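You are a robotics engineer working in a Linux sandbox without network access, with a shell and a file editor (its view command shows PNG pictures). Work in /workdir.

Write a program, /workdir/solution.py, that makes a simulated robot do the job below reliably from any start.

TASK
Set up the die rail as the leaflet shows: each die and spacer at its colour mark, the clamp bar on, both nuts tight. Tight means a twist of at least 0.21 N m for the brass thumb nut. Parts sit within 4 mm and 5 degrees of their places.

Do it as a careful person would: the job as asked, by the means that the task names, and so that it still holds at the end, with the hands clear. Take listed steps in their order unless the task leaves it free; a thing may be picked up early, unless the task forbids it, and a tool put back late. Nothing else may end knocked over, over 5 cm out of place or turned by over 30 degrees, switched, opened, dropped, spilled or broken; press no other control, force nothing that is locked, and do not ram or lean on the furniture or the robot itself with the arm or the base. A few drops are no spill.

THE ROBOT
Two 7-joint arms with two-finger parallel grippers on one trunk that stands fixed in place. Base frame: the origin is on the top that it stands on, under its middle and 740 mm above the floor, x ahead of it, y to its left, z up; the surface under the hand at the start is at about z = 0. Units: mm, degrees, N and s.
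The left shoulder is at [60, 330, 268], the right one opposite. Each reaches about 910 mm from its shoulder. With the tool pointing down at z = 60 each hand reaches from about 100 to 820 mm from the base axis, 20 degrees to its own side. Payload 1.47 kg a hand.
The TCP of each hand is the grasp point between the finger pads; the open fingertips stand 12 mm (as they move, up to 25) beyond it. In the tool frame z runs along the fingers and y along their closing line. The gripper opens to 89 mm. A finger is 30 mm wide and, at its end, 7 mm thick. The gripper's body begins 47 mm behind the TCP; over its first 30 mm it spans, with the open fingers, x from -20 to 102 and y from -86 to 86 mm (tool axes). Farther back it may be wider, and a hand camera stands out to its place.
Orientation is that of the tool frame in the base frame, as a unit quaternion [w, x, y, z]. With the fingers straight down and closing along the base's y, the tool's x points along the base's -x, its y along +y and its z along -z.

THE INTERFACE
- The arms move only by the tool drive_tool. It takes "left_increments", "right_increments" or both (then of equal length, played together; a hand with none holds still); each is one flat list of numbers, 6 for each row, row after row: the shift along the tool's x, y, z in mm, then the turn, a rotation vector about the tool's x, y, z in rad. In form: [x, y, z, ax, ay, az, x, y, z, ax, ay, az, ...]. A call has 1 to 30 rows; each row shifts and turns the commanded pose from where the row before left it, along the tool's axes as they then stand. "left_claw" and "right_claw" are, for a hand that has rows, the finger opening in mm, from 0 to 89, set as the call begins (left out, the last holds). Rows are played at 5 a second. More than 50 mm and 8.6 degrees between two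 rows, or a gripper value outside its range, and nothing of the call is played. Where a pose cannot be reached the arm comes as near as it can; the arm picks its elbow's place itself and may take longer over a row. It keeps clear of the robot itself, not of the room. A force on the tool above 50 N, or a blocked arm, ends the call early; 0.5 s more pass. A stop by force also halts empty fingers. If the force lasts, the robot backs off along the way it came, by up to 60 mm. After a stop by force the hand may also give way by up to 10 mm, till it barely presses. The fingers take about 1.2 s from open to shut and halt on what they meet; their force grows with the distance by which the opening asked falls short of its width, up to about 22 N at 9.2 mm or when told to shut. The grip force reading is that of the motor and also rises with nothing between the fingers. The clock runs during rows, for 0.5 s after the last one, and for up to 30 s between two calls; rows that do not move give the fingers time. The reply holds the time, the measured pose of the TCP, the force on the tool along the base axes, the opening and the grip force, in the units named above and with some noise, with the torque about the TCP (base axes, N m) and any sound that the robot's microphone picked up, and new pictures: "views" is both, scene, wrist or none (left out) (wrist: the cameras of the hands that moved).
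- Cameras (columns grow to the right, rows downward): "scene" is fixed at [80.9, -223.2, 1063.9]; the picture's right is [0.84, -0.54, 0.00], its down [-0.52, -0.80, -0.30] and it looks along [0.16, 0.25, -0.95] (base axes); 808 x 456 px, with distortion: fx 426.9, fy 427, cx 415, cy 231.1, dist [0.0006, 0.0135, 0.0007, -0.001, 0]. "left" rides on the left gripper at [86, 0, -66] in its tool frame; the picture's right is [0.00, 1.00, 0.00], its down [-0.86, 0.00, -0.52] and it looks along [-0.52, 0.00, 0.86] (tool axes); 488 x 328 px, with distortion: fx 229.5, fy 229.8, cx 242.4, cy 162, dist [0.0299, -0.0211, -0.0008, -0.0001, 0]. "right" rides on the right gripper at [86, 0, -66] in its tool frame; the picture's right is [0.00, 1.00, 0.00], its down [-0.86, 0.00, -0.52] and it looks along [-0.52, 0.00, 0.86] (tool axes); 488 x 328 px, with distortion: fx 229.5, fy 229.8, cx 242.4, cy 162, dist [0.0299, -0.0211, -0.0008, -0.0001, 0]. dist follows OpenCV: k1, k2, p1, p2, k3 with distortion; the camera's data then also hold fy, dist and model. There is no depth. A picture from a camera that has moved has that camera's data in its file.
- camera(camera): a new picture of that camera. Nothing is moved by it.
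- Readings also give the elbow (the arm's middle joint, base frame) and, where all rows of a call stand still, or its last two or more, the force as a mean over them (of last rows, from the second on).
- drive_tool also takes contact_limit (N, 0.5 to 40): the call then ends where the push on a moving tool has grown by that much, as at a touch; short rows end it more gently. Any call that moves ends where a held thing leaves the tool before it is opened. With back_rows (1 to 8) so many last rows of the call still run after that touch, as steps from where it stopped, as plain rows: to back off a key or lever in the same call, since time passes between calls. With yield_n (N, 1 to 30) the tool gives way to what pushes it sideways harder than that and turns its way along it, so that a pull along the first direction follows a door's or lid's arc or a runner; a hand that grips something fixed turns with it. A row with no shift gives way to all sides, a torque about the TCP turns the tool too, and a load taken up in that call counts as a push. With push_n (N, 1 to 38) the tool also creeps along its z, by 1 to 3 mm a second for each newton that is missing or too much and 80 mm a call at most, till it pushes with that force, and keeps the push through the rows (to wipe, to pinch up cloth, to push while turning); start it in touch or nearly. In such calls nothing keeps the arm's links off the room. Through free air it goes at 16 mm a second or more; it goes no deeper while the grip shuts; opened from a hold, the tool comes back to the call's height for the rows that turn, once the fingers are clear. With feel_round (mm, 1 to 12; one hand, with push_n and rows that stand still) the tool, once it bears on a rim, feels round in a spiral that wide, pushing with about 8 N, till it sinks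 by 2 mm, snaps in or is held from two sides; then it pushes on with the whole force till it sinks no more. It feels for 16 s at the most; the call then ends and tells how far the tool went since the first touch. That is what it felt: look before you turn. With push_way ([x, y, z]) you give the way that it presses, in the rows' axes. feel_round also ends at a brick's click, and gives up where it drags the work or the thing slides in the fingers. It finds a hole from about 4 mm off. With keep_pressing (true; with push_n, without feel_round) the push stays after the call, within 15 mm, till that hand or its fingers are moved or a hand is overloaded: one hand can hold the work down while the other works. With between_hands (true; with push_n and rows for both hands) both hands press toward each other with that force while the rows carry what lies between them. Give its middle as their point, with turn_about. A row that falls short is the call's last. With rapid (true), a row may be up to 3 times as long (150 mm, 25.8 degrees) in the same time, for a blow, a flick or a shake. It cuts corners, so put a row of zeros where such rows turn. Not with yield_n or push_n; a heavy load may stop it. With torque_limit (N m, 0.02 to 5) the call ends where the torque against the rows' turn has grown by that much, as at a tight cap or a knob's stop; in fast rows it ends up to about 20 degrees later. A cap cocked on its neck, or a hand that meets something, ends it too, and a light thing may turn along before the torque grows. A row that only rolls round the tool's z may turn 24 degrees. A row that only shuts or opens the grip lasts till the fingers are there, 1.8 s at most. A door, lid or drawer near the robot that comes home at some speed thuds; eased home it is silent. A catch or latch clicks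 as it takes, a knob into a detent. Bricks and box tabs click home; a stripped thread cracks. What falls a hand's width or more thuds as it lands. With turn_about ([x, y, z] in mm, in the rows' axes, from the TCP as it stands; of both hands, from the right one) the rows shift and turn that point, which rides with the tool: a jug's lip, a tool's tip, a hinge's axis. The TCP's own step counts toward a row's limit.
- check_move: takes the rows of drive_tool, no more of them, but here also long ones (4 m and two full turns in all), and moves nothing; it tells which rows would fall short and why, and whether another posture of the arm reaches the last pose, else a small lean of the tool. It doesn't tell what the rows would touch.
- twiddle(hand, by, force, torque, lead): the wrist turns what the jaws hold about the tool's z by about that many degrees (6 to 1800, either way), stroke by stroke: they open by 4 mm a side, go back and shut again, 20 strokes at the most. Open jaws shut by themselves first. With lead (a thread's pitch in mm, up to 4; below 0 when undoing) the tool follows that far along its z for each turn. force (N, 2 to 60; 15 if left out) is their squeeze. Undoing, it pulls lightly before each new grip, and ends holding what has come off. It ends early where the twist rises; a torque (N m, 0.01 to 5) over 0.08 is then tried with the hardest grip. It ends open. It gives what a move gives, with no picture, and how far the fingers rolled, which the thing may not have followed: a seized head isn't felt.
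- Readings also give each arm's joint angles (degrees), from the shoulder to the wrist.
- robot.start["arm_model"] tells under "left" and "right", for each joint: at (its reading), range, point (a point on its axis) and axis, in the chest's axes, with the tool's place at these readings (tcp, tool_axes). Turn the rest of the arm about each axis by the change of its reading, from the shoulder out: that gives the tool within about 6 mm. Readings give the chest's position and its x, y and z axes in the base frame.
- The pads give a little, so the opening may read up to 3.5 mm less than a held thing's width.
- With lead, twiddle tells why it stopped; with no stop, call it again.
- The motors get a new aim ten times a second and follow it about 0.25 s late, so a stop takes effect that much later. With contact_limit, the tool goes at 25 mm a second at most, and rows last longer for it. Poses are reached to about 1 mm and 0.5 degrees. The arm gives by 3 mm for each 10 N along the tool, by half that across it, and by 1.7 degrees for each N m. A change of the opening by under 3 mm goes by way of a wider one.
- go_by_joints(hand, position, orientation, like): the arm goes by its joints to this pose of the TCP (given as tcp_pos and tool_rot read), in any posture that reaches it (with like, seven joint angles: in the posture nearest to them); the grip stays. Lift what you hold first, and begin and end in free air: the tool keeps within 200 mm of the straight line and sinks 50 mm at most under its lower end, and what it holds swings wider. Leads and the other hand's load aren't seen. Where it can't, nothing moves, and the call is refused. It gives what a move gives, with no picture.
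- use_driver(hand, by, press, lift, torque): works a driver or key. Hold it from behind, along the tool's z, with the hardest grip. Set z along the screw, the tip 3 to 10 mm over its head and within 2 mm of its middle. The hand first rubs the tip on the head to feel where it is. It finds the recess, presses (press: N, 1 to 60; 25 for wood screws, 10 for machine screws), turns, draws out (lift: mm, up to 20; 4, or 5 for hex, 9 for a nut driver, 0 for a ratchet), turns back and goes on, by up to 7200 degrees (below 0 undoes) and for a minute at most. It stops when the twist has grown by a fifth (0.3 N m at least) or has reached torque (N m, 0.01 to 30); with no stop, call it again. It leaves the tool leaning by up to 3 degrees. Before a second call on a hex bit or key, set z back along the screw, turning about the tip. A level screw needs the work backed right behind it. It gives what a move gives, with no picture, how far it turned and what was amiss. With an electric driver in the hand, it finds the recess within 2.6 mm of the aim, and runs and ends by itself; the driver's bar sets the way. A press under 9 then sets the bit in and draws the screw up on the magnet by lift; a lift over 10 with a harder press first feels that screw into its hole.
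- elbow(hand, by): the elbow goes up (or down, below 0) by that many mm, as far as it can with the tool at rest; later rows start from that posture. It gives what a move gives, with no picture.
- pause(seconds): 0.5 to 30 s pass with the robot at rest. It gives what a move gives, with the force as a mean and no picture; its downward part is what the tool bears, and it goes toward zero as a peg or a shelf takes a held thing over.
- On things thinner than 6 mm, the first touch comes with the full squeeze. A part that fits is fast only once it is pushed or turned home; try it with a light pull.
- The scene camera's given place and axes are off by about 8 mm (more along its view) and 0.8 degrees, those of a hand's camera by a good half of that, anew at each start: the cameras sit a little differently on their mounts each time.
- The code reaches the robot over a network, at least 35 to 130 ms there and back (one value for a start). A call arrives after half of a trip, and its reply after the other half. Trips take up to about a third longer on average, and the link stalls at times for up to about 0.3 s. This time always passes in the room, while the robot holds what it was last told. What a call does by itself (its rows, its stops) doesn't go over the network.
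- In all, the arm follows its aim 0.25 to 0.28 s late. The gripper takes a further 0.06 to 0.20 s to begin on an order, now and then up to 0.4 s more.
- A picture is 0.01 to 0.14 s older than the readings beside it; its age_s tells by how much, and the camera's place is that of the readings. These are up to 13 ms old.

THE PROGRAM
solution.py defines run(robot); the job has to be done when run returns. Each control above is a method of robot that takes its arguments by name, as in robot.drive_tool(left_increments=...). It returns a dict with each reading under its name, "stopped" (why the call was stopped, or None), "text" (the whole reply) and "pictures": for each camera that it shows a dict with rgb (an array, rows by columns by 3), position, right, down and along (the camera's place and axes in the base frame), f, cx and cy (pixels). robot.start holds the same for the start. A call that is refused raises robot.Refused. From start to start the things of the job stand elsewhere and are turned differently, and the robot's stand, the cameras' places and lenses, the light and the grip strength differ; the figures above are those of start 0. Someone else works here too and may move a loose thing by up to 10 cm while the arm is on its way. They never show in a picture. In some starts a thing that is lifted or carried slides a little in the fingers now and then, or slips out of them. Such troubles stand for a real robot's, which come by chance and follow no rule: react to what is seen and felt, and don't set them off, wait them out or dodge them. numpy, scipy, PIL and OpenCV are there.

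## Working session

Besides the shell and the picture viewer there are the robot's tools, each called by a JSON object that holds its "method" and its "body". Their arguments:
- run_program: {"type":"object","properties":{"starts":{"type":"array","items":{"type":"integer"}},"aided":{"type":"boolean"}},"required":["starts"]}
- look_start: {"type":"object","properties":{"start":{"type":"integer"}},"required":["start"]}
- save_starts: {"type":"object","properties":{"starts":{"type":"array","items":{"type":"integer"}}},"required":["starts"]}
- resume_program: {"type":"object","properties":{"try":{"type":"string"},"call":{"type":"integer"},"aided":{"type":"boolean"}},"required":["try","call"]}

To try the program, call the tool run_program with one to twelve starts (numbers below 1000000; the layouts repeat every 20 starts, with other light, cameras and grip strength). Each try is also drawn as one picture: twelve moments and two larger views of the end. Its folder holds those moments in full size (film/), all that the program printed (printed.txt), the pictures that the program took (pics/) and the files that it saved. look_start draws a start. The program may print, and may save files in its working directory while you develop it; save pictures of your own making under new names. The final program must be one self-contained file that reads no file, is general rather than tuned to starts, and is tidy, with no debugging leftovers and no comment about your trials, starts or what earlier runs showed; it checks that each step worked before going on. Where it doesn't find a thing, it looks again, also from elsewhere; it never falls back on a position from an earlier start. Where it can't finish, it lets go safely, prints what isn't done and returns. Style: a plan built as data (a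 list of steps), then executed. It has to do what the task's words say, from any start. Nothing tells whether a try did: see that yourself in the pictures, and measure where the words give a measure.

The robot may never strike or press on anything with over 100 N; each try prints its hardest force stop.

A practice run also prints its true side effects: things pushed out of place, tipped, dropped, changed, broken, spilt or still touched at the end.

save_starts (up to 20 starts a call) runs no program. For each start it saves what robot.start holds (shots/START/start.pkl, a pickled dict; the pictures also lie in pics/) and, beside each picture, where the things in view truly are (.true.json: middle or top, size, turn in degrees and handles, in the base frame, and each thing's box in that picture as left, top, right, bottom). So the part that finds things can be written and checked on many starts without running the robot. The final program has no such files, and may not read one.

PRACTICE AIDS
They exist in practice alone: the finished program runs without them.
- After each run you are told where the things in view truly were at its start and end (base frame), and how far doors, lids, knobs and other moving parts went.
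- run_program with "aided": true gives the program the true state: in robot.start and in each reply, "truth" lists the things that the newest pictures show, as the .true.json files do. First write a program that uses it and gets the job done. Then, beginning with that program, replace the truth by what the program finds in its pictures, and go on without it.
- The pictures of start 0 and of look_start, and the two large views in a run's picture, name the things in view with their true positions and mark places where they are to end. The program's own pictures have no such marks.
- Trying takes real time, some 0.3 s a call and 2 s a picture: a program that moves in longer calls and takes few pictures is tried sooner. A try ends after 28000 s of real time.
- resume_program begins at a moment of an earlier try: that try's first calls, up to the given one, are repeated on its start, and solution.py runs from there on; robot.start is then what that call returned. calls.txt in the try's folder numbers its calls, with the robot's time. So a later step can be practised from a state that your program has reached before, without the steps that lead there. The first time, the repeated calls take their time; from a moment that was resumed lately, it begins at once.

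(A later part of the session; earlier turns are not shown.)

```bash
cd /workdir; cat src/f_scene.py src/g_grips.py
```

```text
# ---------------------------------------------------------------- finding the things

# For the left hand, mirrored for the right: (x, y, yaw, pitch) of looks at the table, and
# (x on the rail, yaw, pitch, distance) of looks at the rail.
TABLE_LOOKS = [(380, 520, -90, -25), (200, 360, -120, -22), (470, 200, -90, -28), (220, 60, -90, -25)]
RAIL_LOOKS = [(-70, -90, -5, 200), (-40, 180, -10, 230), (-20, 0, -15, 230)]
CONVINCING = 0.42               # a shape in its true pose agrees with the pictures better than this
UNMISTAKABLE = 0.65             # no wrong shape agrees this well, save the white die: its label looks like steel


class Scene(Mover):
    """Finds the things and keeps track of where they are."""

    def __init__(self, robot):
        super().__init__(robot)
        self.table, self.rail, self.bar = Thing("table", None), Thing("rail", RAIL), Thing("clamp bar", BAR)
        self.large = [self.bar, Thing("leaflet", LEAFLET), Thing("die block", BLOCK), Thing("die block", BLOCK),
                      Thing("bar rest", REST)]
        self.small = [Thing("spacer" if colour == "black" else f"{colour} die", die_shape(colour, length))
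                      for colour, length in sorted(ROW, key=lambda entry: -entry[1])]
        self.small += [Thing("thumb nut", NUT), Thing("thumb nut", NUT)]
        self.things += [self.table, self.rail] + self.large + self.small
        self.last_seen = {}

    def snap(self, arm):
        return View(arm, self.other(arm))

    def evidence(self, views, thing):
        return Evidence(views, thing.shape, self.known(thing))

    def table_places(self, step_x, step_y, border=10):
        (x0, y0, _), (x1, y1, _) = self.table.shape.hull.low + border, self.table.shape.hull.high - border
        return grid(np.arange(x0, x1, step_x), np.arange(y0, y1, step_y), [0])

    def look(self, arm, target, yaw, pitch, distance):
        """A list with the picture of a point from about this direction; empty if the arm cannot get there."""
        yaws, pitches, distances = grid(range(-180, 180, 15), [0, -12, 12, -24], [0, 50]).T
        try:
            self.go_to_one(arm, aiming(np.array(target, float), yaw + yaws, pitch + pitches, distance + distances),
                           abs(yaws) / 30 + abs(pitches) / 12 + distances / 40)
        except Trouble:
            return []
        return [self.snap(arm)]

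    def look_over_table(self, swerve=0):
        return [view for arm, s in zip(self.arms, (1, -1)) for x, y, yaw, pitch in TABLE_LOOKS[::s]
                for view in self.look(arm, (x, s * y, 0), s * (yaw + swerve), pitch, 420)]

    def look_closely(self, target, earlier=(), distance=190):
        """A picture of a point along a free line of sight, from another side than the earlier pictures."""
        yaws, pitches, further = grid(range(-180, 180, 15), [-3, -15, 9, -27], [0, 50]).T
        goals = aiming(target, yaws, pitches, distance + further)
        sights = unit((goals @ MOUNT)[:, :3, 3] - target)
        around = [thing for thing in self.known() if thing not in self.small or norm(thing.middle - target) > 15]
        costs = (abs(pitches + 3) / 12 + further / 40 + np.maximum(
            0, 15 - clearance(around, target + sights[:, None] * np.arange(25, 180, 10)[:, None])) / 6)
        for view in earlier:
            costs += 15 * np.maximum(0, sights @ unit(view.eye - target) - 0.64)
        for arm in sorted(self.arms, key=lambda arm: norm(arm.chain.points[0] - target)):
            try:
                self.go_to_one(arm, goals, costs + norm(twist(goals @ inv(arm.pose)), axis=1) / 250)
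                return self.snap(arm)
            except Trouble:
                continue
        raise Trouble("no hand gets a look at it")

    def look_round(self, target, distance=190):
        first = self.look_closely(target, (), distance)
        return first, self.look_closely(target, [first], distance)

    def survey(self):
        """Find the rail, calibrate the cameras on it, and find all else."""
        views = self.look_over_table(0 if self.rail.pose is None else 40)
        self.rail.pose = find_rail(views)
        if self.rail.pose is None:
            views += self.look_over_table(-40)
            self.rail.pose = find_rail(views)
        if self.rail.pose is None:
            raise Trouble("the rail's colour marks were not found")
        for arm, s in zip(self.arms[::-1], (-1, 1)):
            for x, yaw, pitch, distance in RAIL_LOOKS:
                views += self.look(arm, apply(self.rail.pose, np.array([s * x, -35, SEAT])), s * yaw, pitch, distance)
        calibrate(views, self.arms, self.rail, self.known(self.rail))
        self.table.shape, self.table.pose = find_table(views), np.eye(4)
        self.find_missing(views)
        self.search()

    def missing(self, things=None):
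        return [thing for thing in things or self.things if thing.pose is None]

    def forget(self, thing):
        self.last_seen[thing] = thing.pose
        thing.pose, thing.views, thing.fitted = None, (), False

    def search(self):
        """Find what is missing: first round the places where it was, then all over the table."""
        for thing in self.missing():
            if thing.pose is None and thing in self.last_seen:
                middle = apply(self.last_seen[thing], thing.shape.middle) * (1, 1, 0)
                self.find_missing(self.look_round(middle, 300), middle)
        for swerve in (40, -40):
            if self.missing():
                self.find_missing(self.look_over_table(swerve))
        if self.missing():
            raise Trouble("not found: " + ", ".join(thing.name for thing in self.missing()))

    def find_missing(self, views, near=None):
        """Pick out the missing things in pictures from afar; the small ones are then looked at closely."""
        for thing in self.missing(self.large):
            evidence = self.evidence(views, thing)
            if near is None:
                places, yaws = self.table_places(11, 30), twist(self.rail.pose)[2] + np.arange(-24, 25, 6)
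            else:
                places, yaws = near + grid(range(-132, 133, 12), range(-132, 133, 12), [0]), np.arange(0, 360, 6)
            pose = find_large(evidence, places + 7 * Z * (thing is self.bar), yaws)
            if evidence.agreement(pose[None])[0] > CONVINCING:
                thing.pose = pose
        places = self.table_places(12, 12) + 4 * Z
        tall = [thing for thing in self.known() if thing.shape in (TRUNK, LEAFLET)]
        places = places[clearance(tall, places[:, None] + grid([0], [-45, 0, 45], [30])) > 5]
        places[clearance(self.known(*self.small), places[:, None]) < 0, 2] = 10
        places = places if near is None else places[norm(places - near, axis=1) < 220]
        for thing in self.missing(self.small) * 3:
            if thing.pose is None:
                place = find_place(self.evidence(views, thing), places)
                places = places[norm((places - place)[:, :2], axis=1) > 20]
                self.identify(place, thing)

    def identify(self, place, guess):
        """Look closely at a place, and note which of the missing parts lies there, if any."""
        try:
            views = self.look_round(place)
        except Trouble:
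            return
        matches = []
        for thing in {thing.shape: thing for thing in [guess] + self.missing(self.small)}.values():
            evidence = self.evidence(views, thing)
            pose, merit = find_attitude(evidence, place)
            agreement = evidence.agreement(pose[None])[0]
            matches.append((merit, agreement, thing, settled(thing.shape, evidence.polish(pose))))
            if agreement > UNMISTAKABLE and "white" not in thing.shape.skin[3]:
                break
        _, agreement, thing, pose = max(matches, key=lambda match: match[0])
        if agreement > CONVINCING:
            thing.pose, thing.views = pose, views

    def is_gone(self, thing, view):
        """Whether a picture that shows enough of a thing's place shows it gone from there."""
        area, colours, _ = self.evidence([view], thing).terms(thing.pose[None], 0.7, 600)[:, 0]
        return area > 0.15 * thing.shape.skin[2].sum() and colours < 0.2 * area

    def has_drifted(self, thing, view):
        evidence = self.evidence([view], thing)
        poses, scores = evidence.climb(thing.pose[None], np.array([0, 0, 5, 4, 4, 0]), basis=ON_TABLE)
        drift = norm(apply(poses[0], thing.shape.corners) - apply(thing.pose, thing.shape.corners), axis=1).mean()
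        return drift > 3 and scores[0] > 1.15 * evidence.score(thing.pose[None])[0]

    def check_round(self, view, target):
        """Make sure that a thing and the loose things round it are still where they were seen."""
        moved = [thing for thing in self.known() if thing in self.large + self.small and not thing.fitted
                 and clearance([thing], target.middle[None], cap=131.0) < 130
                 and (self.is_gone(thing, view) or thing is target and self.has_drifted(thing, view))]
        for thing in moved:
            self.forget(thing)
        if moved:
            raise Trouble("no longer in its place: " + ", ".join(thing.name for thing in moved))
# ---------------------------------------------------------------- grips

CRUISE = 92.0                   # the height at which hands and their loads are clear of the low things
STEEPEST = 62.0                 # how far a hand may lean from the vertical


class Grips:
    """All the ways to pinch a shape: the tool's poses in its frame, the widths, and where the pads touch."""

    def __init__(self, shape):
        points, normals, areas, _ = shape.skin
        rows = []
        for closing, angle in itertools.product([0] if shape is NUT else [0, 90], range(0, 360, 15)):
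            axes = shift(shape.middle) @ turn(Z, closing) @ turn(Y, angle) @ DOWN
            skin, cloud = apply(inv(axes), points), apply(inv(axes), shape.cloud)
            facing = abs(normals @ axes[:3, 1]) > 0.99
            for side, tip in grid(np.linspace(-10, 10, 9), range(-13, min(21, int(cloud[:, 2].min()) + 46), 3)):
                half = abs(cloud[(abs(cloud[:, 0] - side) < PAD + 2.5) & (cloud[:, 2] < tip + 2.5), 1]).max(initial=0)
                touch = facing & (abs(skin[:, 0] - side) < PAD) & (skin[:, 2] < tip) & (abs(skin[:, 1]) > half - 0.5)
                area = areas[touch].sum() * (4 if shape in (NUT, BAR) else 1)
                if area > 260 and half < 33:
                    lever = np.average(skin[touch], 0, areas[touch])
                    rows += [(twin @ axes @ shift(side, 0, tip - fingertip(2 * half)), round(2 * half), lever, side,
                              500 / area + abs(side - lever[0]) / 12) for twin in shape.twins]
        self.poses, self.widths, self.levers, self.sides, self.costs = map(np.array, zip(*rows))
        self.shape = shape

    def costs_at(self, pose, steepest):
        """How awkward each grip is with the shape in this attitude; infinite if the hand meets the table."""
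        tools = pose @ self.poses
        leans = 180 - lean(tools)
        torques = abs(np.cross(self.levers, tools[:, 2, :3])[:, 1]) * self.shape.radius / 400
        costs = np.where(leans < steepest, 3 * (leans / steepest) ** 2 + torques, np.inf)
        for width in np.unique(self.widths):
            rows = np.flatnonzero((self.widths == width) & (leans < steepest))
            costs[rows[apply(tools[rows], gripper(width).corners)[..., 2].min(-1) < 2]] = np.inf
        return costs


grips_of = lru_cache(None)(Grips)


def backed(tool, by=45):
    return tool @ shift(0, 0, -by)


def raised(tool, cloud):
    """The pose straight above from which these points are at the cruising height."""
    return shift(np.maximum(15, CRUISE - apply(tool, cloud)[..., 2].min(-1))[..., None] * Z) @ tool


@dataclass
class Way:
    """How one arm takes a thing and brings it to a goal."""
    cost: float
    arm: Arm
    thing: Thing
    grip: np.ndarray            # the tool's pose in the thing's frame
    width: int
    goal: np.ndarray
    openings: tuple             # of the fingers, as they come and as they leave
    joints: tuple               # of the arm, at the thing and at the goal


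class Planner(Scene):
    """Chooses grips, and places on the table where a part can be put down to be gripped anew."""

    def __init__(self, robot):
        super().__init__(robot)
        self.failed = []        # tool poses at which a grip did not work

    def site_room(self, thing, tools, width):
        """For each of the tool's poses at a thing: the fingers' best opening, and the clearance then."""
        def room_along(paths, opening):
            return self.hand_room(np.stack(paths, 1), gripper(opening).cloud, thing, cap=8.0).min(1)

        room = room_along([shift(0, 0, up) @ tools for up in (0, 12, 30, 60)], width)
        away = [backed(tools, by) for by in (0, 15, 30, 45)] + [shift(0, 0, 25) @ backed(tools)]
        spares = np.array([7, 11, 16])
        rooms = np.minimum(room, [room_along(away, width + spare) for spare in spares])
        best = np.minimum(rooms, spares[:, None] / 2 - 0.1 * rooms).argmax(0)
        return width + spares[best], np.minimum(rooms, spares[:, None] / 2)[best, range(len(tools))]

    def way_with(self, thing, grip, width, goals, goal_costs):
        """The cheapest way with this grip, or None; and whether the hand has room for it at all."""
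        tools = np.vstack([thing.pose[None], goals]) @ grip
        for sites in tools[:1], tools[1::1 + len(goals) // 16]:
            if min(self.hand_room(sites, gripper(opening).cloud, thing, cap=2.0).max()
                   for opening in (width + 7, width)) < 1.5:
                return None, False
        openings, room = self.site_room(thing, tools, width)
        free = np.flatnonzero(room >= 1.5)
        if len(free) < 2 or room[0] < 1.5:
            return None, False
        ways, cloud = [], gripper(width).cloud
        for arm in self.arms:
            joints, costs = self.reach(arm, tools[free], cloud)
            for lifted in raised(backed(tools[free]), cloud), shift(0, 0, CRUISE) @ tools[free]:
                costs[~arm.chain.solve(lifted, joints)[1]] = np.inf
            costs += np.r_[0, goal_costs][free] + 4 / room[free] + abs(joints - joints[0]).max(1) / 150
            i = 1 + costs[1:].argmin()
            if np.isfinite(costs[0] + costs[i]) and all(
                    arm.may_reach(pose) for tool in tools[free[[0, i]]] for pose in (tool, raised(backed(tool), cloud))):
                ways.append(Way(costs[0] + costs[i], arm, thing, grip, width, goals[free[i] - 1],
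                                tuple(openings[free[[0, i]]]), tuple(joints[[0, i]])))
        return min(ways, key=lambda way: way.cost, default=None), True

    def plan(self, thing, goals, goal_costs=None, steepest=STEEPEST, centred=False):
        """The best way to bring a thing to one of these poses, which differ only along the table; or None."""
        grips = grips_of(thing.shape)
        costs = grips.costs + grips.costs_at(thing.pose, STEEPEST) + grips.costs_at(goals[0], steepest)
        costs[centred & (grips.sides != 0)] = np.inf
        tools = thing.pose @ grips.poses
        for failed in self.failed:
            costs += 2 * np.exp(-norm(tools[:, :3, 3] - failed[:3, 3], axis=1) / 6
                                - norm(tools[:, :3, :3] - failed[:3, :3], axis=(1, 2)))
        goal_costs = np.zeros(len(goals)) if goal_costs is None else goal_costs
        ways, tried = [], np.zeros(len(costs))
        for i in np.argsort(costs)[:np.isfinite(costs).sum()]:
            if len(ways) == 10 or (ways and costs[i] + 1 > min(way.cost for way in ways)):
                break
            if tried[i] < 2:
                way, roomy = self.way_with(thing, grips.poses[i], grips.widths[i], goals, goal_costs)
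                tried[abs(tools[:, :3, :3] - tools[i, :3, :3]).max((1, 2)) < 0.01] += roomy * (1 if way else 2)
                ways += [replace(way, cost=way.cost + costs[i])] if way else []
        return min(ways, key=lambda way: way.cost, default=None)

    def free_poses(self, thing, rest, arms):
        """Poses in a resting attitude on open stretches of the table in easy reach of these arms, and their costs."""
        others = self.known(thing, self.table)
        places = self.table_places(20, 20, border=45)
        room = clearance(others, places[:, None] + grid([0], [0], [10, 60]), cap=130.0)
        costs = (130 - room) / 40 + norm(places - thing.middle, axis=1) / 300 + np.exp(-norm(places, axis=1) / 150) * 5
        for arm in arms:
            costs += ((norm((places - arm.chain.points[0])[:, :2], axis=1) - 430) / 150) ** 2
        spots = []
        while len(spots) < 4 and (room > 40).any():
            best = np.where(room > 40, costs, np.inf).argmin()
            spots.append(best)
            room[norm(places - places[best], axis=1) < 110] = 0
        yaws = np.arange(0, 360, 30)
        poses, costs = spread_out(rest[None], places[spots], yaws), np.repeat(costs[spots], len(yaws))
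        free = clearance(others, apply(poses, thing.shape.cloud)) > 15 if spots else []
        if not np.any(free):
            raise Trouble("no free place on the table")
        return poses[free], costs[free]

    def handiest(self, point):
        """The arm that works most easily at a point."""
        return min(self.arms, key=lambda arm: abs(norm((point - arm.chain.points[0])[:2]) - 465))

    def plan_turnover(self, thing, goal):
        """A way to put a part on the open table, nearer to upright or within reach of the arm that serves its goal."""
        taker, server = self.handiest(thing.middle), self.handiest(goal[:3, 3])
        for rest in sorted(thing.shape.rests, key=lean):
            way = self.plan(thing, *self.free_poses(thing, rest, [taker] if lean(thing.pose) > 20 else {taker, server}))
            if way:
                return way
        raise Trouble(f"no grip on the {thing.name}")
```

```bash
cd /workdir; cat src/h_hands.py src/i_job.py devrun.py rec.py show.sh; cat solution.py; cat t18.py t15.py
```

```text
# ---------------------------------------------------------------- picking and placing

class Handler(Planner):
    """Picks things up, carries them and puts them down."""

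    def hover(self, arm, goal, joints):
        self.travel(arm, goal, arm.chain.solve(goal[None], joints)[0][0])

    def take(self, way):
        arm, thing, opening = way.arm, way.thing, way.openings[0]
        self.failed.append(thing.pose @ way.grip)
        self.hover(arm, raised(backed(thing.pose @ way.grip), gripper(WIDE).cloud), way.joints[0])
        arm.move(backed(thing.pose @ way.grip), 5.0, claw=opening, contact_limit=6)
        view = self.snap(arm)
        self.check_round(view, thing)
        basis = np.eye(6) if thing.views else ON_TABLE
        thing.pose = settled(thing.shape, self.evidence((*thing.views, view), thing).polish(thing.pose, basis))
        tool = thing.pose @ way.grip
        arm.move(tool, 5.0, contact_limit=6)
        arm.set_claw(0)
        if not way.width - 5 < arm.opening < way.width + 2.5:
            self.forget(thing)
            raise Trouble(f"the fingers did not close on the {thing.name} as expected")
        arm.load, arm.hold, arm.width, thing.fitted = thing, inv(way.grip), way.width, False
        arm.move(shift(0, 0, 15) @ tool, 3.0, contact_limit=18)
        arm.move(raised(tool, arm.cloud()), 15.0)
        self.failed.pop()

    def see_load(self, arm, views):
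        """Find how the load lies in the fingers; between the pads it can only slide and swivel."""
        thing, tool = arm.load, arm.pose
        evidence, pose = self.evidence(views, thing), tool @ arm.hold
        basis = np.array([np.r_[tool[:3, 1], 0, 0, 0], np.r_[0, 0, 0, tool[:3, 0]], np.r_[0, 0, 0, tool[:3, 2]]])
        poses = nudge(pose, grid(range(-40, 41, 8), range(-12, 13, 4), range(-8, 21, 4)) @ basis, tool[:3, 3])
        poses = np.vstack([pose[None], evidence.best(poses, evidence.score(poses, 3, 120), 3, (5, 10))])
        pose = evidence.polish(evidence.climb(poses, np.array([3, 3, 3, 2, 2, 2]), basis=basis)[0][0], basis)
        if evidence.agreement(pose[None])[0] < 0.25:
            raise Trouble(f"the {thing.name} is not seen in the fingers")
        arm.hold = inv(tool) @ pose
        return evidence

    def carry(self, way):
        """Bring the load over its goal and check that it can be let down there."""
        arm = way.arm
        self.hover(arm, raised(way.goal @ way.grip, arm.cloud()), way.joints[1])
        self.see_load(arm, [self.snap(arm)])
        if self.site_room(way.thing, (way.goal @ inv(arm.hold))[None], way.width)[1][0] < 0:
            raise Trouble(f"the {way.thing.name} has slid too far in the fingers")

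    def let_down(self, arm, goal, force=4, free=13):
        """Lower the load until it bears on something; tells how far above the goal that is."""
        tool = goal @ inv(arm.hold)
        if arm.aim[2, 3] < tool[2, 3] + free or not arm.glide(shift(0, 0, free) @ tool, 5.0, contact_limit=5):
            arm.glide(shift(0, 0, -9) @ tool, 1.0, contact_limit=force)
        return arm.pose[2, 3] - tool[2, 3]

    def let_go(self, arm, opening):
        thing, tool = arm.load, arm.pose
        thing.pose, thing.views, arm.load = tool @ arm.hold, (), None
        arm.set_claw(opening)
        arm.move(backed(tool), 5.0, contact_limit=8)
        arm.move(raised(backed(tool), gripper(WIDE).cloud), claw=WIDE)

    def put_on_table(self, way):
        arm, thing = way.arm, way.thing
        self.carry(way)
        if self.let_down(arm, way.goal) > 6:
            raise Trouble(f"the {thing.name} met something on its way down")
        self.let_go(arm, way.openings[1])
        self.forget(thing)
        self.identify(apply(way.goal, thing.shape.middle), thing)
        self.search()

    def fetch(self, shape, goal, **limits):
        """Bring a thing of this shape over a goal, by way of the table if it has to be turned or handed over."""
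        for _ in range(4):
            for arm in self.arms:
                self.park(arm)
            loose = [thing for thing in self.known() if thing.shape is shape and not thing.fitted]
            thing = min(loose, key=lambda thing: norm(thing.middle - goal[:3, 3]))
            way = self.plan(thing, goal @ shape.twins, **limits)
            if way:
                self.take(way)
                self.carry(way)
                return way
            way = self.plan_turnover(thing, goal)
            self.take(way)
            self.put_on_table(way)
        raise Trouble(f"the {thing.name} could not be brought into a useful grip")
# ---------------------------------------------------------------- the job

class Job(Handler):
    """The steps of the leaflet."""

    def __init__(self, robot):
        super().__init__(robot)
        self.seated = {}

    def on_rail(self, pose):
        return (inv(self.rail.pose) @ pose)[:3, 3]

    def gap_for(self, index):
        """Where the free stretch of the slot round a mark begins and ends."""
        ends = [(i, self.on_rail(thing.pose)[0], ROW[i][1] / 2) for i, thing in self.seated.items() if thing.fitted]
        return (max([-STOP] + [x + half for i, x, half in ends if i < index]),
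                min([STOP] + [x - half for i, x, half in ends if i > index]))

    def seat(self, index):
        """Put a die or spacer into the slot, a little off its neighbour, and slide it up to its mark."""
        shape, half = die_shape(*ROW[index]), ROW[index][1] / 2
        low, high = self.gap_for(index)
        entry, target = min(low + half + 4, (low + high) / 2), MARKS[index] - 1.6 - 0.15 * index
        way = self.fetch(shape, self.rail.pose @ shift(entry, 0, SEAT - TANG), steepest=16)
        arm, thing, along = way.arm, way.thing, self.rail.pose[:3, 0]
        place = way.goal
        for _ in range(4):
            arm.move(shift(0, 0, 58) @ place @ inv(arm.hold), 8.0)
            height = self.let_down(arm, place, force=12)
            if 5 < height < 14 and high - entry - half > 5:
                arm.press(10, feel_round=3)
                arm.move(shift(0, 0, 3.5) @ arm.pose)
                arm.aim, height = arm.pose, (arm.pose @ arm.hold)[2, 3] - place[2, 3]
            if height < 5:
                break
            arm.move(shift(0, 0, 58 - height) @ arm.aim, 8.0)
            place = shift((1.8 if height > 14 else -1.5) * along) @ place
        else:
            raise Trouble(f"the {thing.name} did not go into the slot")
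        if index < len(ROW) - 1:
            tool = arm.pose
            arm.move(shift(0, 0, 1.5) @ tool)
            arm.glide(shift((target - self.on_rail(tool @ arm.hold)[0]) * along) @ arm.aim, 1.0, contact_limit=10)
            arm.glide(shift(0, 0, -8) @ arm.aim, 1.0, contact_limit=3)
        self.let_go(arm, way.openings[1])
        thing.pose = shift((self.on_rail(thing.pose)[0] - entry) * along) @ way.goal
        view = self.snap(arm)
        if self.is_gone(thing, view):
            self.forget(thing)
            raise Trouble(f"the {thing.name} is not in the slot")
        if ROW[index][0] != "black":
            evidence, basis = self.evidence([view], thing), np.r_[0, 0, 0, along][None]
            thing.pose = evidence.polish(evidence.climb(thing.pose[None], np.full(6, 2.0), basis=basis)[0][0], basis)
        thing.fitted, self.seated[index] = True, thing

    def lay_bar(self):
        """Lower the bar beside the dies, bring it up to them just over the studs, and thread it on."""
        way = self.fetch(BAR, self.rail.pose @ shift(0, STUD_Y, WALL), steepest=5)
        arm, across = way.arm, self.rail.pose[:3, 1]
        tool = way.goal @ inv(arm.hold)
        over = shift(0, 0, STUD_TOP - WALL + 4) @ tool
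        arm.move(shift(-4 * across) @ over, 4.0, contact_limit=5)
        arm.glide(shift(-0.6 * across) @ over, 1.0, contact_limit=5)
        for _ in range(4):
            arm.press(10, feel_round=3)
            if arm.pose[2, 3] < tool[2, 3] + 3.5:
                break
        else:
            raise Trouble("the clamp bar did not go down over the studs")
        self.let_go(arm, way.openings[1])
        self.bar.pose, self.bar.fitted = way.goal, True
"""Development only: run the job with logging, checkpoints and comparison with the truth."""
import sys,os,pickle,time,traceback,glob,json; sys.path.insert(0,'/workdir')
import core
from core import *
import rec
np.set_printoptions(precision=2,suppress=True,linewidth=200)
SHAPES={'bar':BAR,'nut':NUT,'rail':RAIL,'block':BLOCK,'rest':REST,'leaf':LEAFLET,'trunk':TRUNK,**{c:die_shape(c,l) for c,l in ROW}}
class P(pickle.Pickler):
    def persistent_id(s,o):
        if isinstance(o,rec.Rec): return 'robot'
        if isinstance(o,Shape):
            for k,v in SHAPES.items():
                if v is o: return k
class U(pickle.Unpickler):
    def persistent_load(s,k): return s.robot if k=='robot' else SHAPES[k]
def save(job,name):
    for t in job.things:
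        for v in t.views: v.__dict__.pop('tints',None)
    with open(name,'wb') as f: P(f).dump(job.__dict__)
def restore(name,robot,cls):
    with open(name,'rb') as f: u=U(f); u.robot=robot; d=u.load()
    job=cls.__new__(cls); job.__dict__.update(d); job.r=robot
    return job
def shape_of(name):
    if 'marked' in name: return SHAPES[name.split('-')[0]]
    return {'gap spacer':SHAPES['black'],'brass thumb nut':NUT,'clamp bar':BAR,'bar rest':REST,'die block':BLOCK,'leaflet':LEAFLET}.get(name)
TRUST=True
class Dev(Job):
    def __init__(s,r): s.r=r; super().__init__(r)
    def vs(s,thing,pose=None):
        pose=thing.pose if pose is None else pose
        if pose is None: return thing.name+' ?'
        m=apply(pose,thing.shape.middle); y=np.degrees(np.arctan2(pose[1,0],pose[0,0])); txt='%s at %s yaw %.1f lean %.1f'%(thing.name,m.round(1),y,lean(pose))
        c=[t for t in s.r.truth if shape_of(t['name']) is thing.shape]
        if c: t=min(c,key=lambda t:norm(m-t['centre'])); txt+=' | err %s dyaw %.1f tilt %s'%((m-t['centre']).round(1),(y-t['yaw']+90)%180-90,t['tilt'])
        return txt
    def snap(s,arm):
        v=super().snap(arm); s.lastview=v; return v
    def identify(s,place,guess):
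        before=s.missing(); super().identify(place,guess); new=[t for t in before if t.pose is not None]
        s.r.p('IDENT',place.round(),guess.name,'->',[s.vs(t) for t in new])
    def is_gone(s,thing,view):
        m=super().is_gone(thing,view); ev=s.evidence([view],thing); a,c,e=ev.terms(thing.pose[None],.7,600)[:,0]
        if m or (a>.15*thing.shape.skin[2].sum() and c<.35*a): s.r.p('GONE' if m else 'weak',s.vs(thing),'area %.2f vote %.2f'%(a/thing.shape.skin[2].sum(),c/(a+1)))
        return m
    def has_drifted(s,thing,view):
        m=super().has_drifted(thing,view)
        if m: s.r.p('DRIFTED',s.vs(thing))
        return m
    def take(s,w):
        s.r.p('TAKE',s.vs(w.thing),'%s c%.1f w%d open%s lean %d>%d g%s'%(w.arm.side,w.cost,w.width,np.array(w.openings),180-lean(w.thing.pose@w.grip),180-lean(w.goal@w.grip),(w.grip[:3,3]+w.grip[:3,2]*fingertip(w.width)).round(1)),'goal',w.goal[:3,3]); super().take(w)
    def keep_hand(s,arm,view,tag):
        c=[t for t in s.r.truth if shape_of(t['name']) is arm.load.shape]; m=apply(arm.pose@arm.hold,arm.load.shape.middle)
        t=min(c,key=lambda t:norm(m-t['centre'])) if c else None
        view.__dict__.pop('tints',None)
        with open('hand_%d_%s.pkl'%(s.r.n,tag),'wb') as f: P(f).dump(dict(view=view,hold=arm.hold,tool=arm.pose,thing=replace(arm.load,views=()),others=[replace(k,views=()) for k in s.known()],truth=t,width=arm.opening))
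    def see_load(s,arm,views):
        s.keep_hand(arm,views[0],'goal')
        if TRUST:
            s.r.p('HOLD trusted',s.vs(arm.load,arm.pose@arm.hold)); return
        h=arm.hold; ev=super().see_load(arm,views); m=arm.load.shape.middle
        s.r.p('HOLD change rot',twist(arm.hold@inv(h)),'shift',apply(arm.hold,m)-apply(h,m),s.vs(arm.load,arm.pose@arm.hold)); return ev
    def let_down(s,arm,goal,*a,**k):
        h=super().let_down(arm,goal,*a,**k); s.r.p('DOWN %.1f'%h,'in rail',(inv(s.rail.pose)@arm.pose@arm.hold)[:3,3]); return h
def play(robot,steps,resume=None,cls=Dev):
    r=rec.Rec(robot); job=restore(resume,r,cls) if resume else cls(r)
    if resume:
        for a in job.arms: a.reading=robot.start
        r.n=int(resume.split('_')[-1][:-4])
    for name,*args in steps:
        r.p('STEP',name,args)
        try: getattr(job,name)(*args)
        except Exception as e:
            r.p('FAILED',traceback.format_exc()[-900:]); print('failed',name,args,e); save(job,'fail_%d.pkl'%r.n); return job
        save(job,'ck_%d.pkl'%r.n)
        if name=='seat': t=job.seated[args[0]]; r.p('SEATED',(inv(job.rail.pose)@t.pose)[:3,3]-(MARKS[args[0]],0,14),job.vs(t))
        if name=='survey':
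            for t in job.large: r.p(job.vs(t))
    print('done',round(time.time()-r.t0)); return job

def resumed(robot,f):
    r=rec.Rec(robot); job=restore(f,r,Dev); r.n=int(f.split('_')[-1][:-4])
    for a in job.arms: a.reading=robot.start
    return job
"""Development only: a recording stand-in for the robot."""
import pickle,time,numpy as np
class Rec:
    def __init__(s,robot):
        s.robot=robot; s.start=robot.start; s.Refused=robot.Refused; s.n=0; s.checks=0
        s.log=open('log.txt','w'); s.f=open('rec.pkl','wb'); pickle.dump(('start',{},robot.start),s.f); s.t0=time.time()
        s.truth=[]; s.note(robot.start); s.last=time.time()
    def note(s,r):
        for t in r.get('truth') or []:
            s.truth=[u for u in s.truth if not(u['name']==t['name'] and (np.linalg.norm(np.subtract(u['centre'],t['centre']))<15 or t['name'] not in('gap spacer','brass thumb nut','die block')))]+[t]
    def p(s,*a): print(*a,file=s.log,flush=True)
    def __getattr__(s,name):
        def call(**kw):
            t=time.time(); think=t-s.last
            h=kw.get('hand') or ('left' if 'left_increments' in kw else 'right')
            short={k:(np.round(np.reshape(v,(-1,6)).sum(0)*[1,1,1,57.3,57.3,57.3],1).tolist() if 'increments' in k else np.round(v,1).tolist() if k in('position',) else v) for k,v in kw.items() if k not in('hand','orientation','like')}
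            short=' '.join('%s=%s'%(k.replace('_increments',''),v) for k,v in short.items())
            try: r=getattr(s.robot,name)(**kw)
            except s.Refused as e:
                s.p('   REFUSED',name,h,short,e,np.round(kw.get('like',0))); pickle.dump((name,kw,str(e)),s.f); s.last=time.time(); raise
            if name=='check_move': s.last=time.time(); s.n+=1; s.checks+=1; return r
            s.n+=1; pickle.dump((name,kw,r),s.f); s.f.flush(); s.note(r); s.last=time.time()
            if 't' in r:
                extra=r['text'].split('\n')[0][:300] if name=='twiddle' or 'push_n' in kw else ''
                dj=np.round(abs(np.subtract(r[h+'_joint angles'],kw['like'])).max()) if 'like' in kw else ''
                s.p('  %d t%.0f [%.1f+%.1f] %s %s %s -> %s F%s w%s g%s %s %s %s'%(s.n,r['t'],think,s.last-t,name[:5],h[0],short,r[h+'_tcp_pos'],r[h+'_ft_force'],r[h+'_grip_width'],r[h+'_grip_force'],dj,r['stopped'] or '',extra))
            return r
        return call
def load(path):
    out=[]
    with open(path,'rb') as f:
        while True:
            try: out.append(pickle.load(f))
            except EOFError: return out
#!/bin/bash
# show.sh RUN [pattern]
for d in runs/$1_start*; do echo == $d; sed -n '/STEP seat\|STEP lay\|STEP scr\|STEP tight/,$p' $d/log.txt | grep -E "^[A-Za-z]|REFUSED" | grep -vE "${2:-STEP}" | cut -c1-${3:-200}; done
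import sys; sys.path.insert(0,'/workdir')
from devrun import *
def run(robot):
    job=resumed(robot,'/workdir/runs/020_start0/ck_276.pkl'); way=job.way; arm=way.arm
    def show(tag):
        t=min([t for t in job.r.truth if 'nut' in t['name']],key=lambda t:norm(arm.pose[:3,3]-t['centre']))
        print('%-5s'%tag,'j7',arm.joints[6],arm.read('torque')[2],t['yaw'],t['foot_top_z'],arm.opening,str(arm.reading['stopped'] or '')[:80],[l for l in arm.reading['text'].split('\n') if not l.startswith(('left','right','chest','t:','stopped')) and 'pic' not in l][:3])
    arm.set_claw(0); show('shut')
    for k in range(14):
        arm.drive([[0,0,0,0,0,np.radians(.5)]]*3+[[0]*6]*3,views='wrist'); show('turn')
    arm.set_claw(42)
    for tq in .4,.5:
        arm.call('twiddle',hand=arm.side,by=90,lead=1.25,torque=tq); show('twid'); job.snap(arm); show('pic')
from t15 import *
def hand(f):
    with open(f,'rb') as h: u=U(h); u.robot=None; return u.load()
if __name__=='__main__':
    ims=[]
    for f in sys.argv[1:]:
        d=hand(f); v=d['view']; print(f,d['truth'])
        ims+=[overlay(v,[],2),overlay(v,[Thing('l',d['thing'].shape,d['tool']@d['hold'])],2)]
    sheet('view/a.png',ims,2)
from devrun import *
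from ds import overlay,sheet
import types
def grab(f): return restore(f,types.SimpleNamespace(truth=[]),Dev)
if __name__=='__main__':
    ims=[]
    for f in sys.argv[1:]:
        j=grab(f); v=j.lastview; th=[Thing('l',a.load.shape,a.pose@a.hold) for a in j.arms if a.load]
        ims+=[overlay(v,[],2),overlay(v,th+[t for t in j.known() if t in j.small+[j.bar]]+v.robot[:1],2)]
    sheet('view/a.png',ims,2)
```

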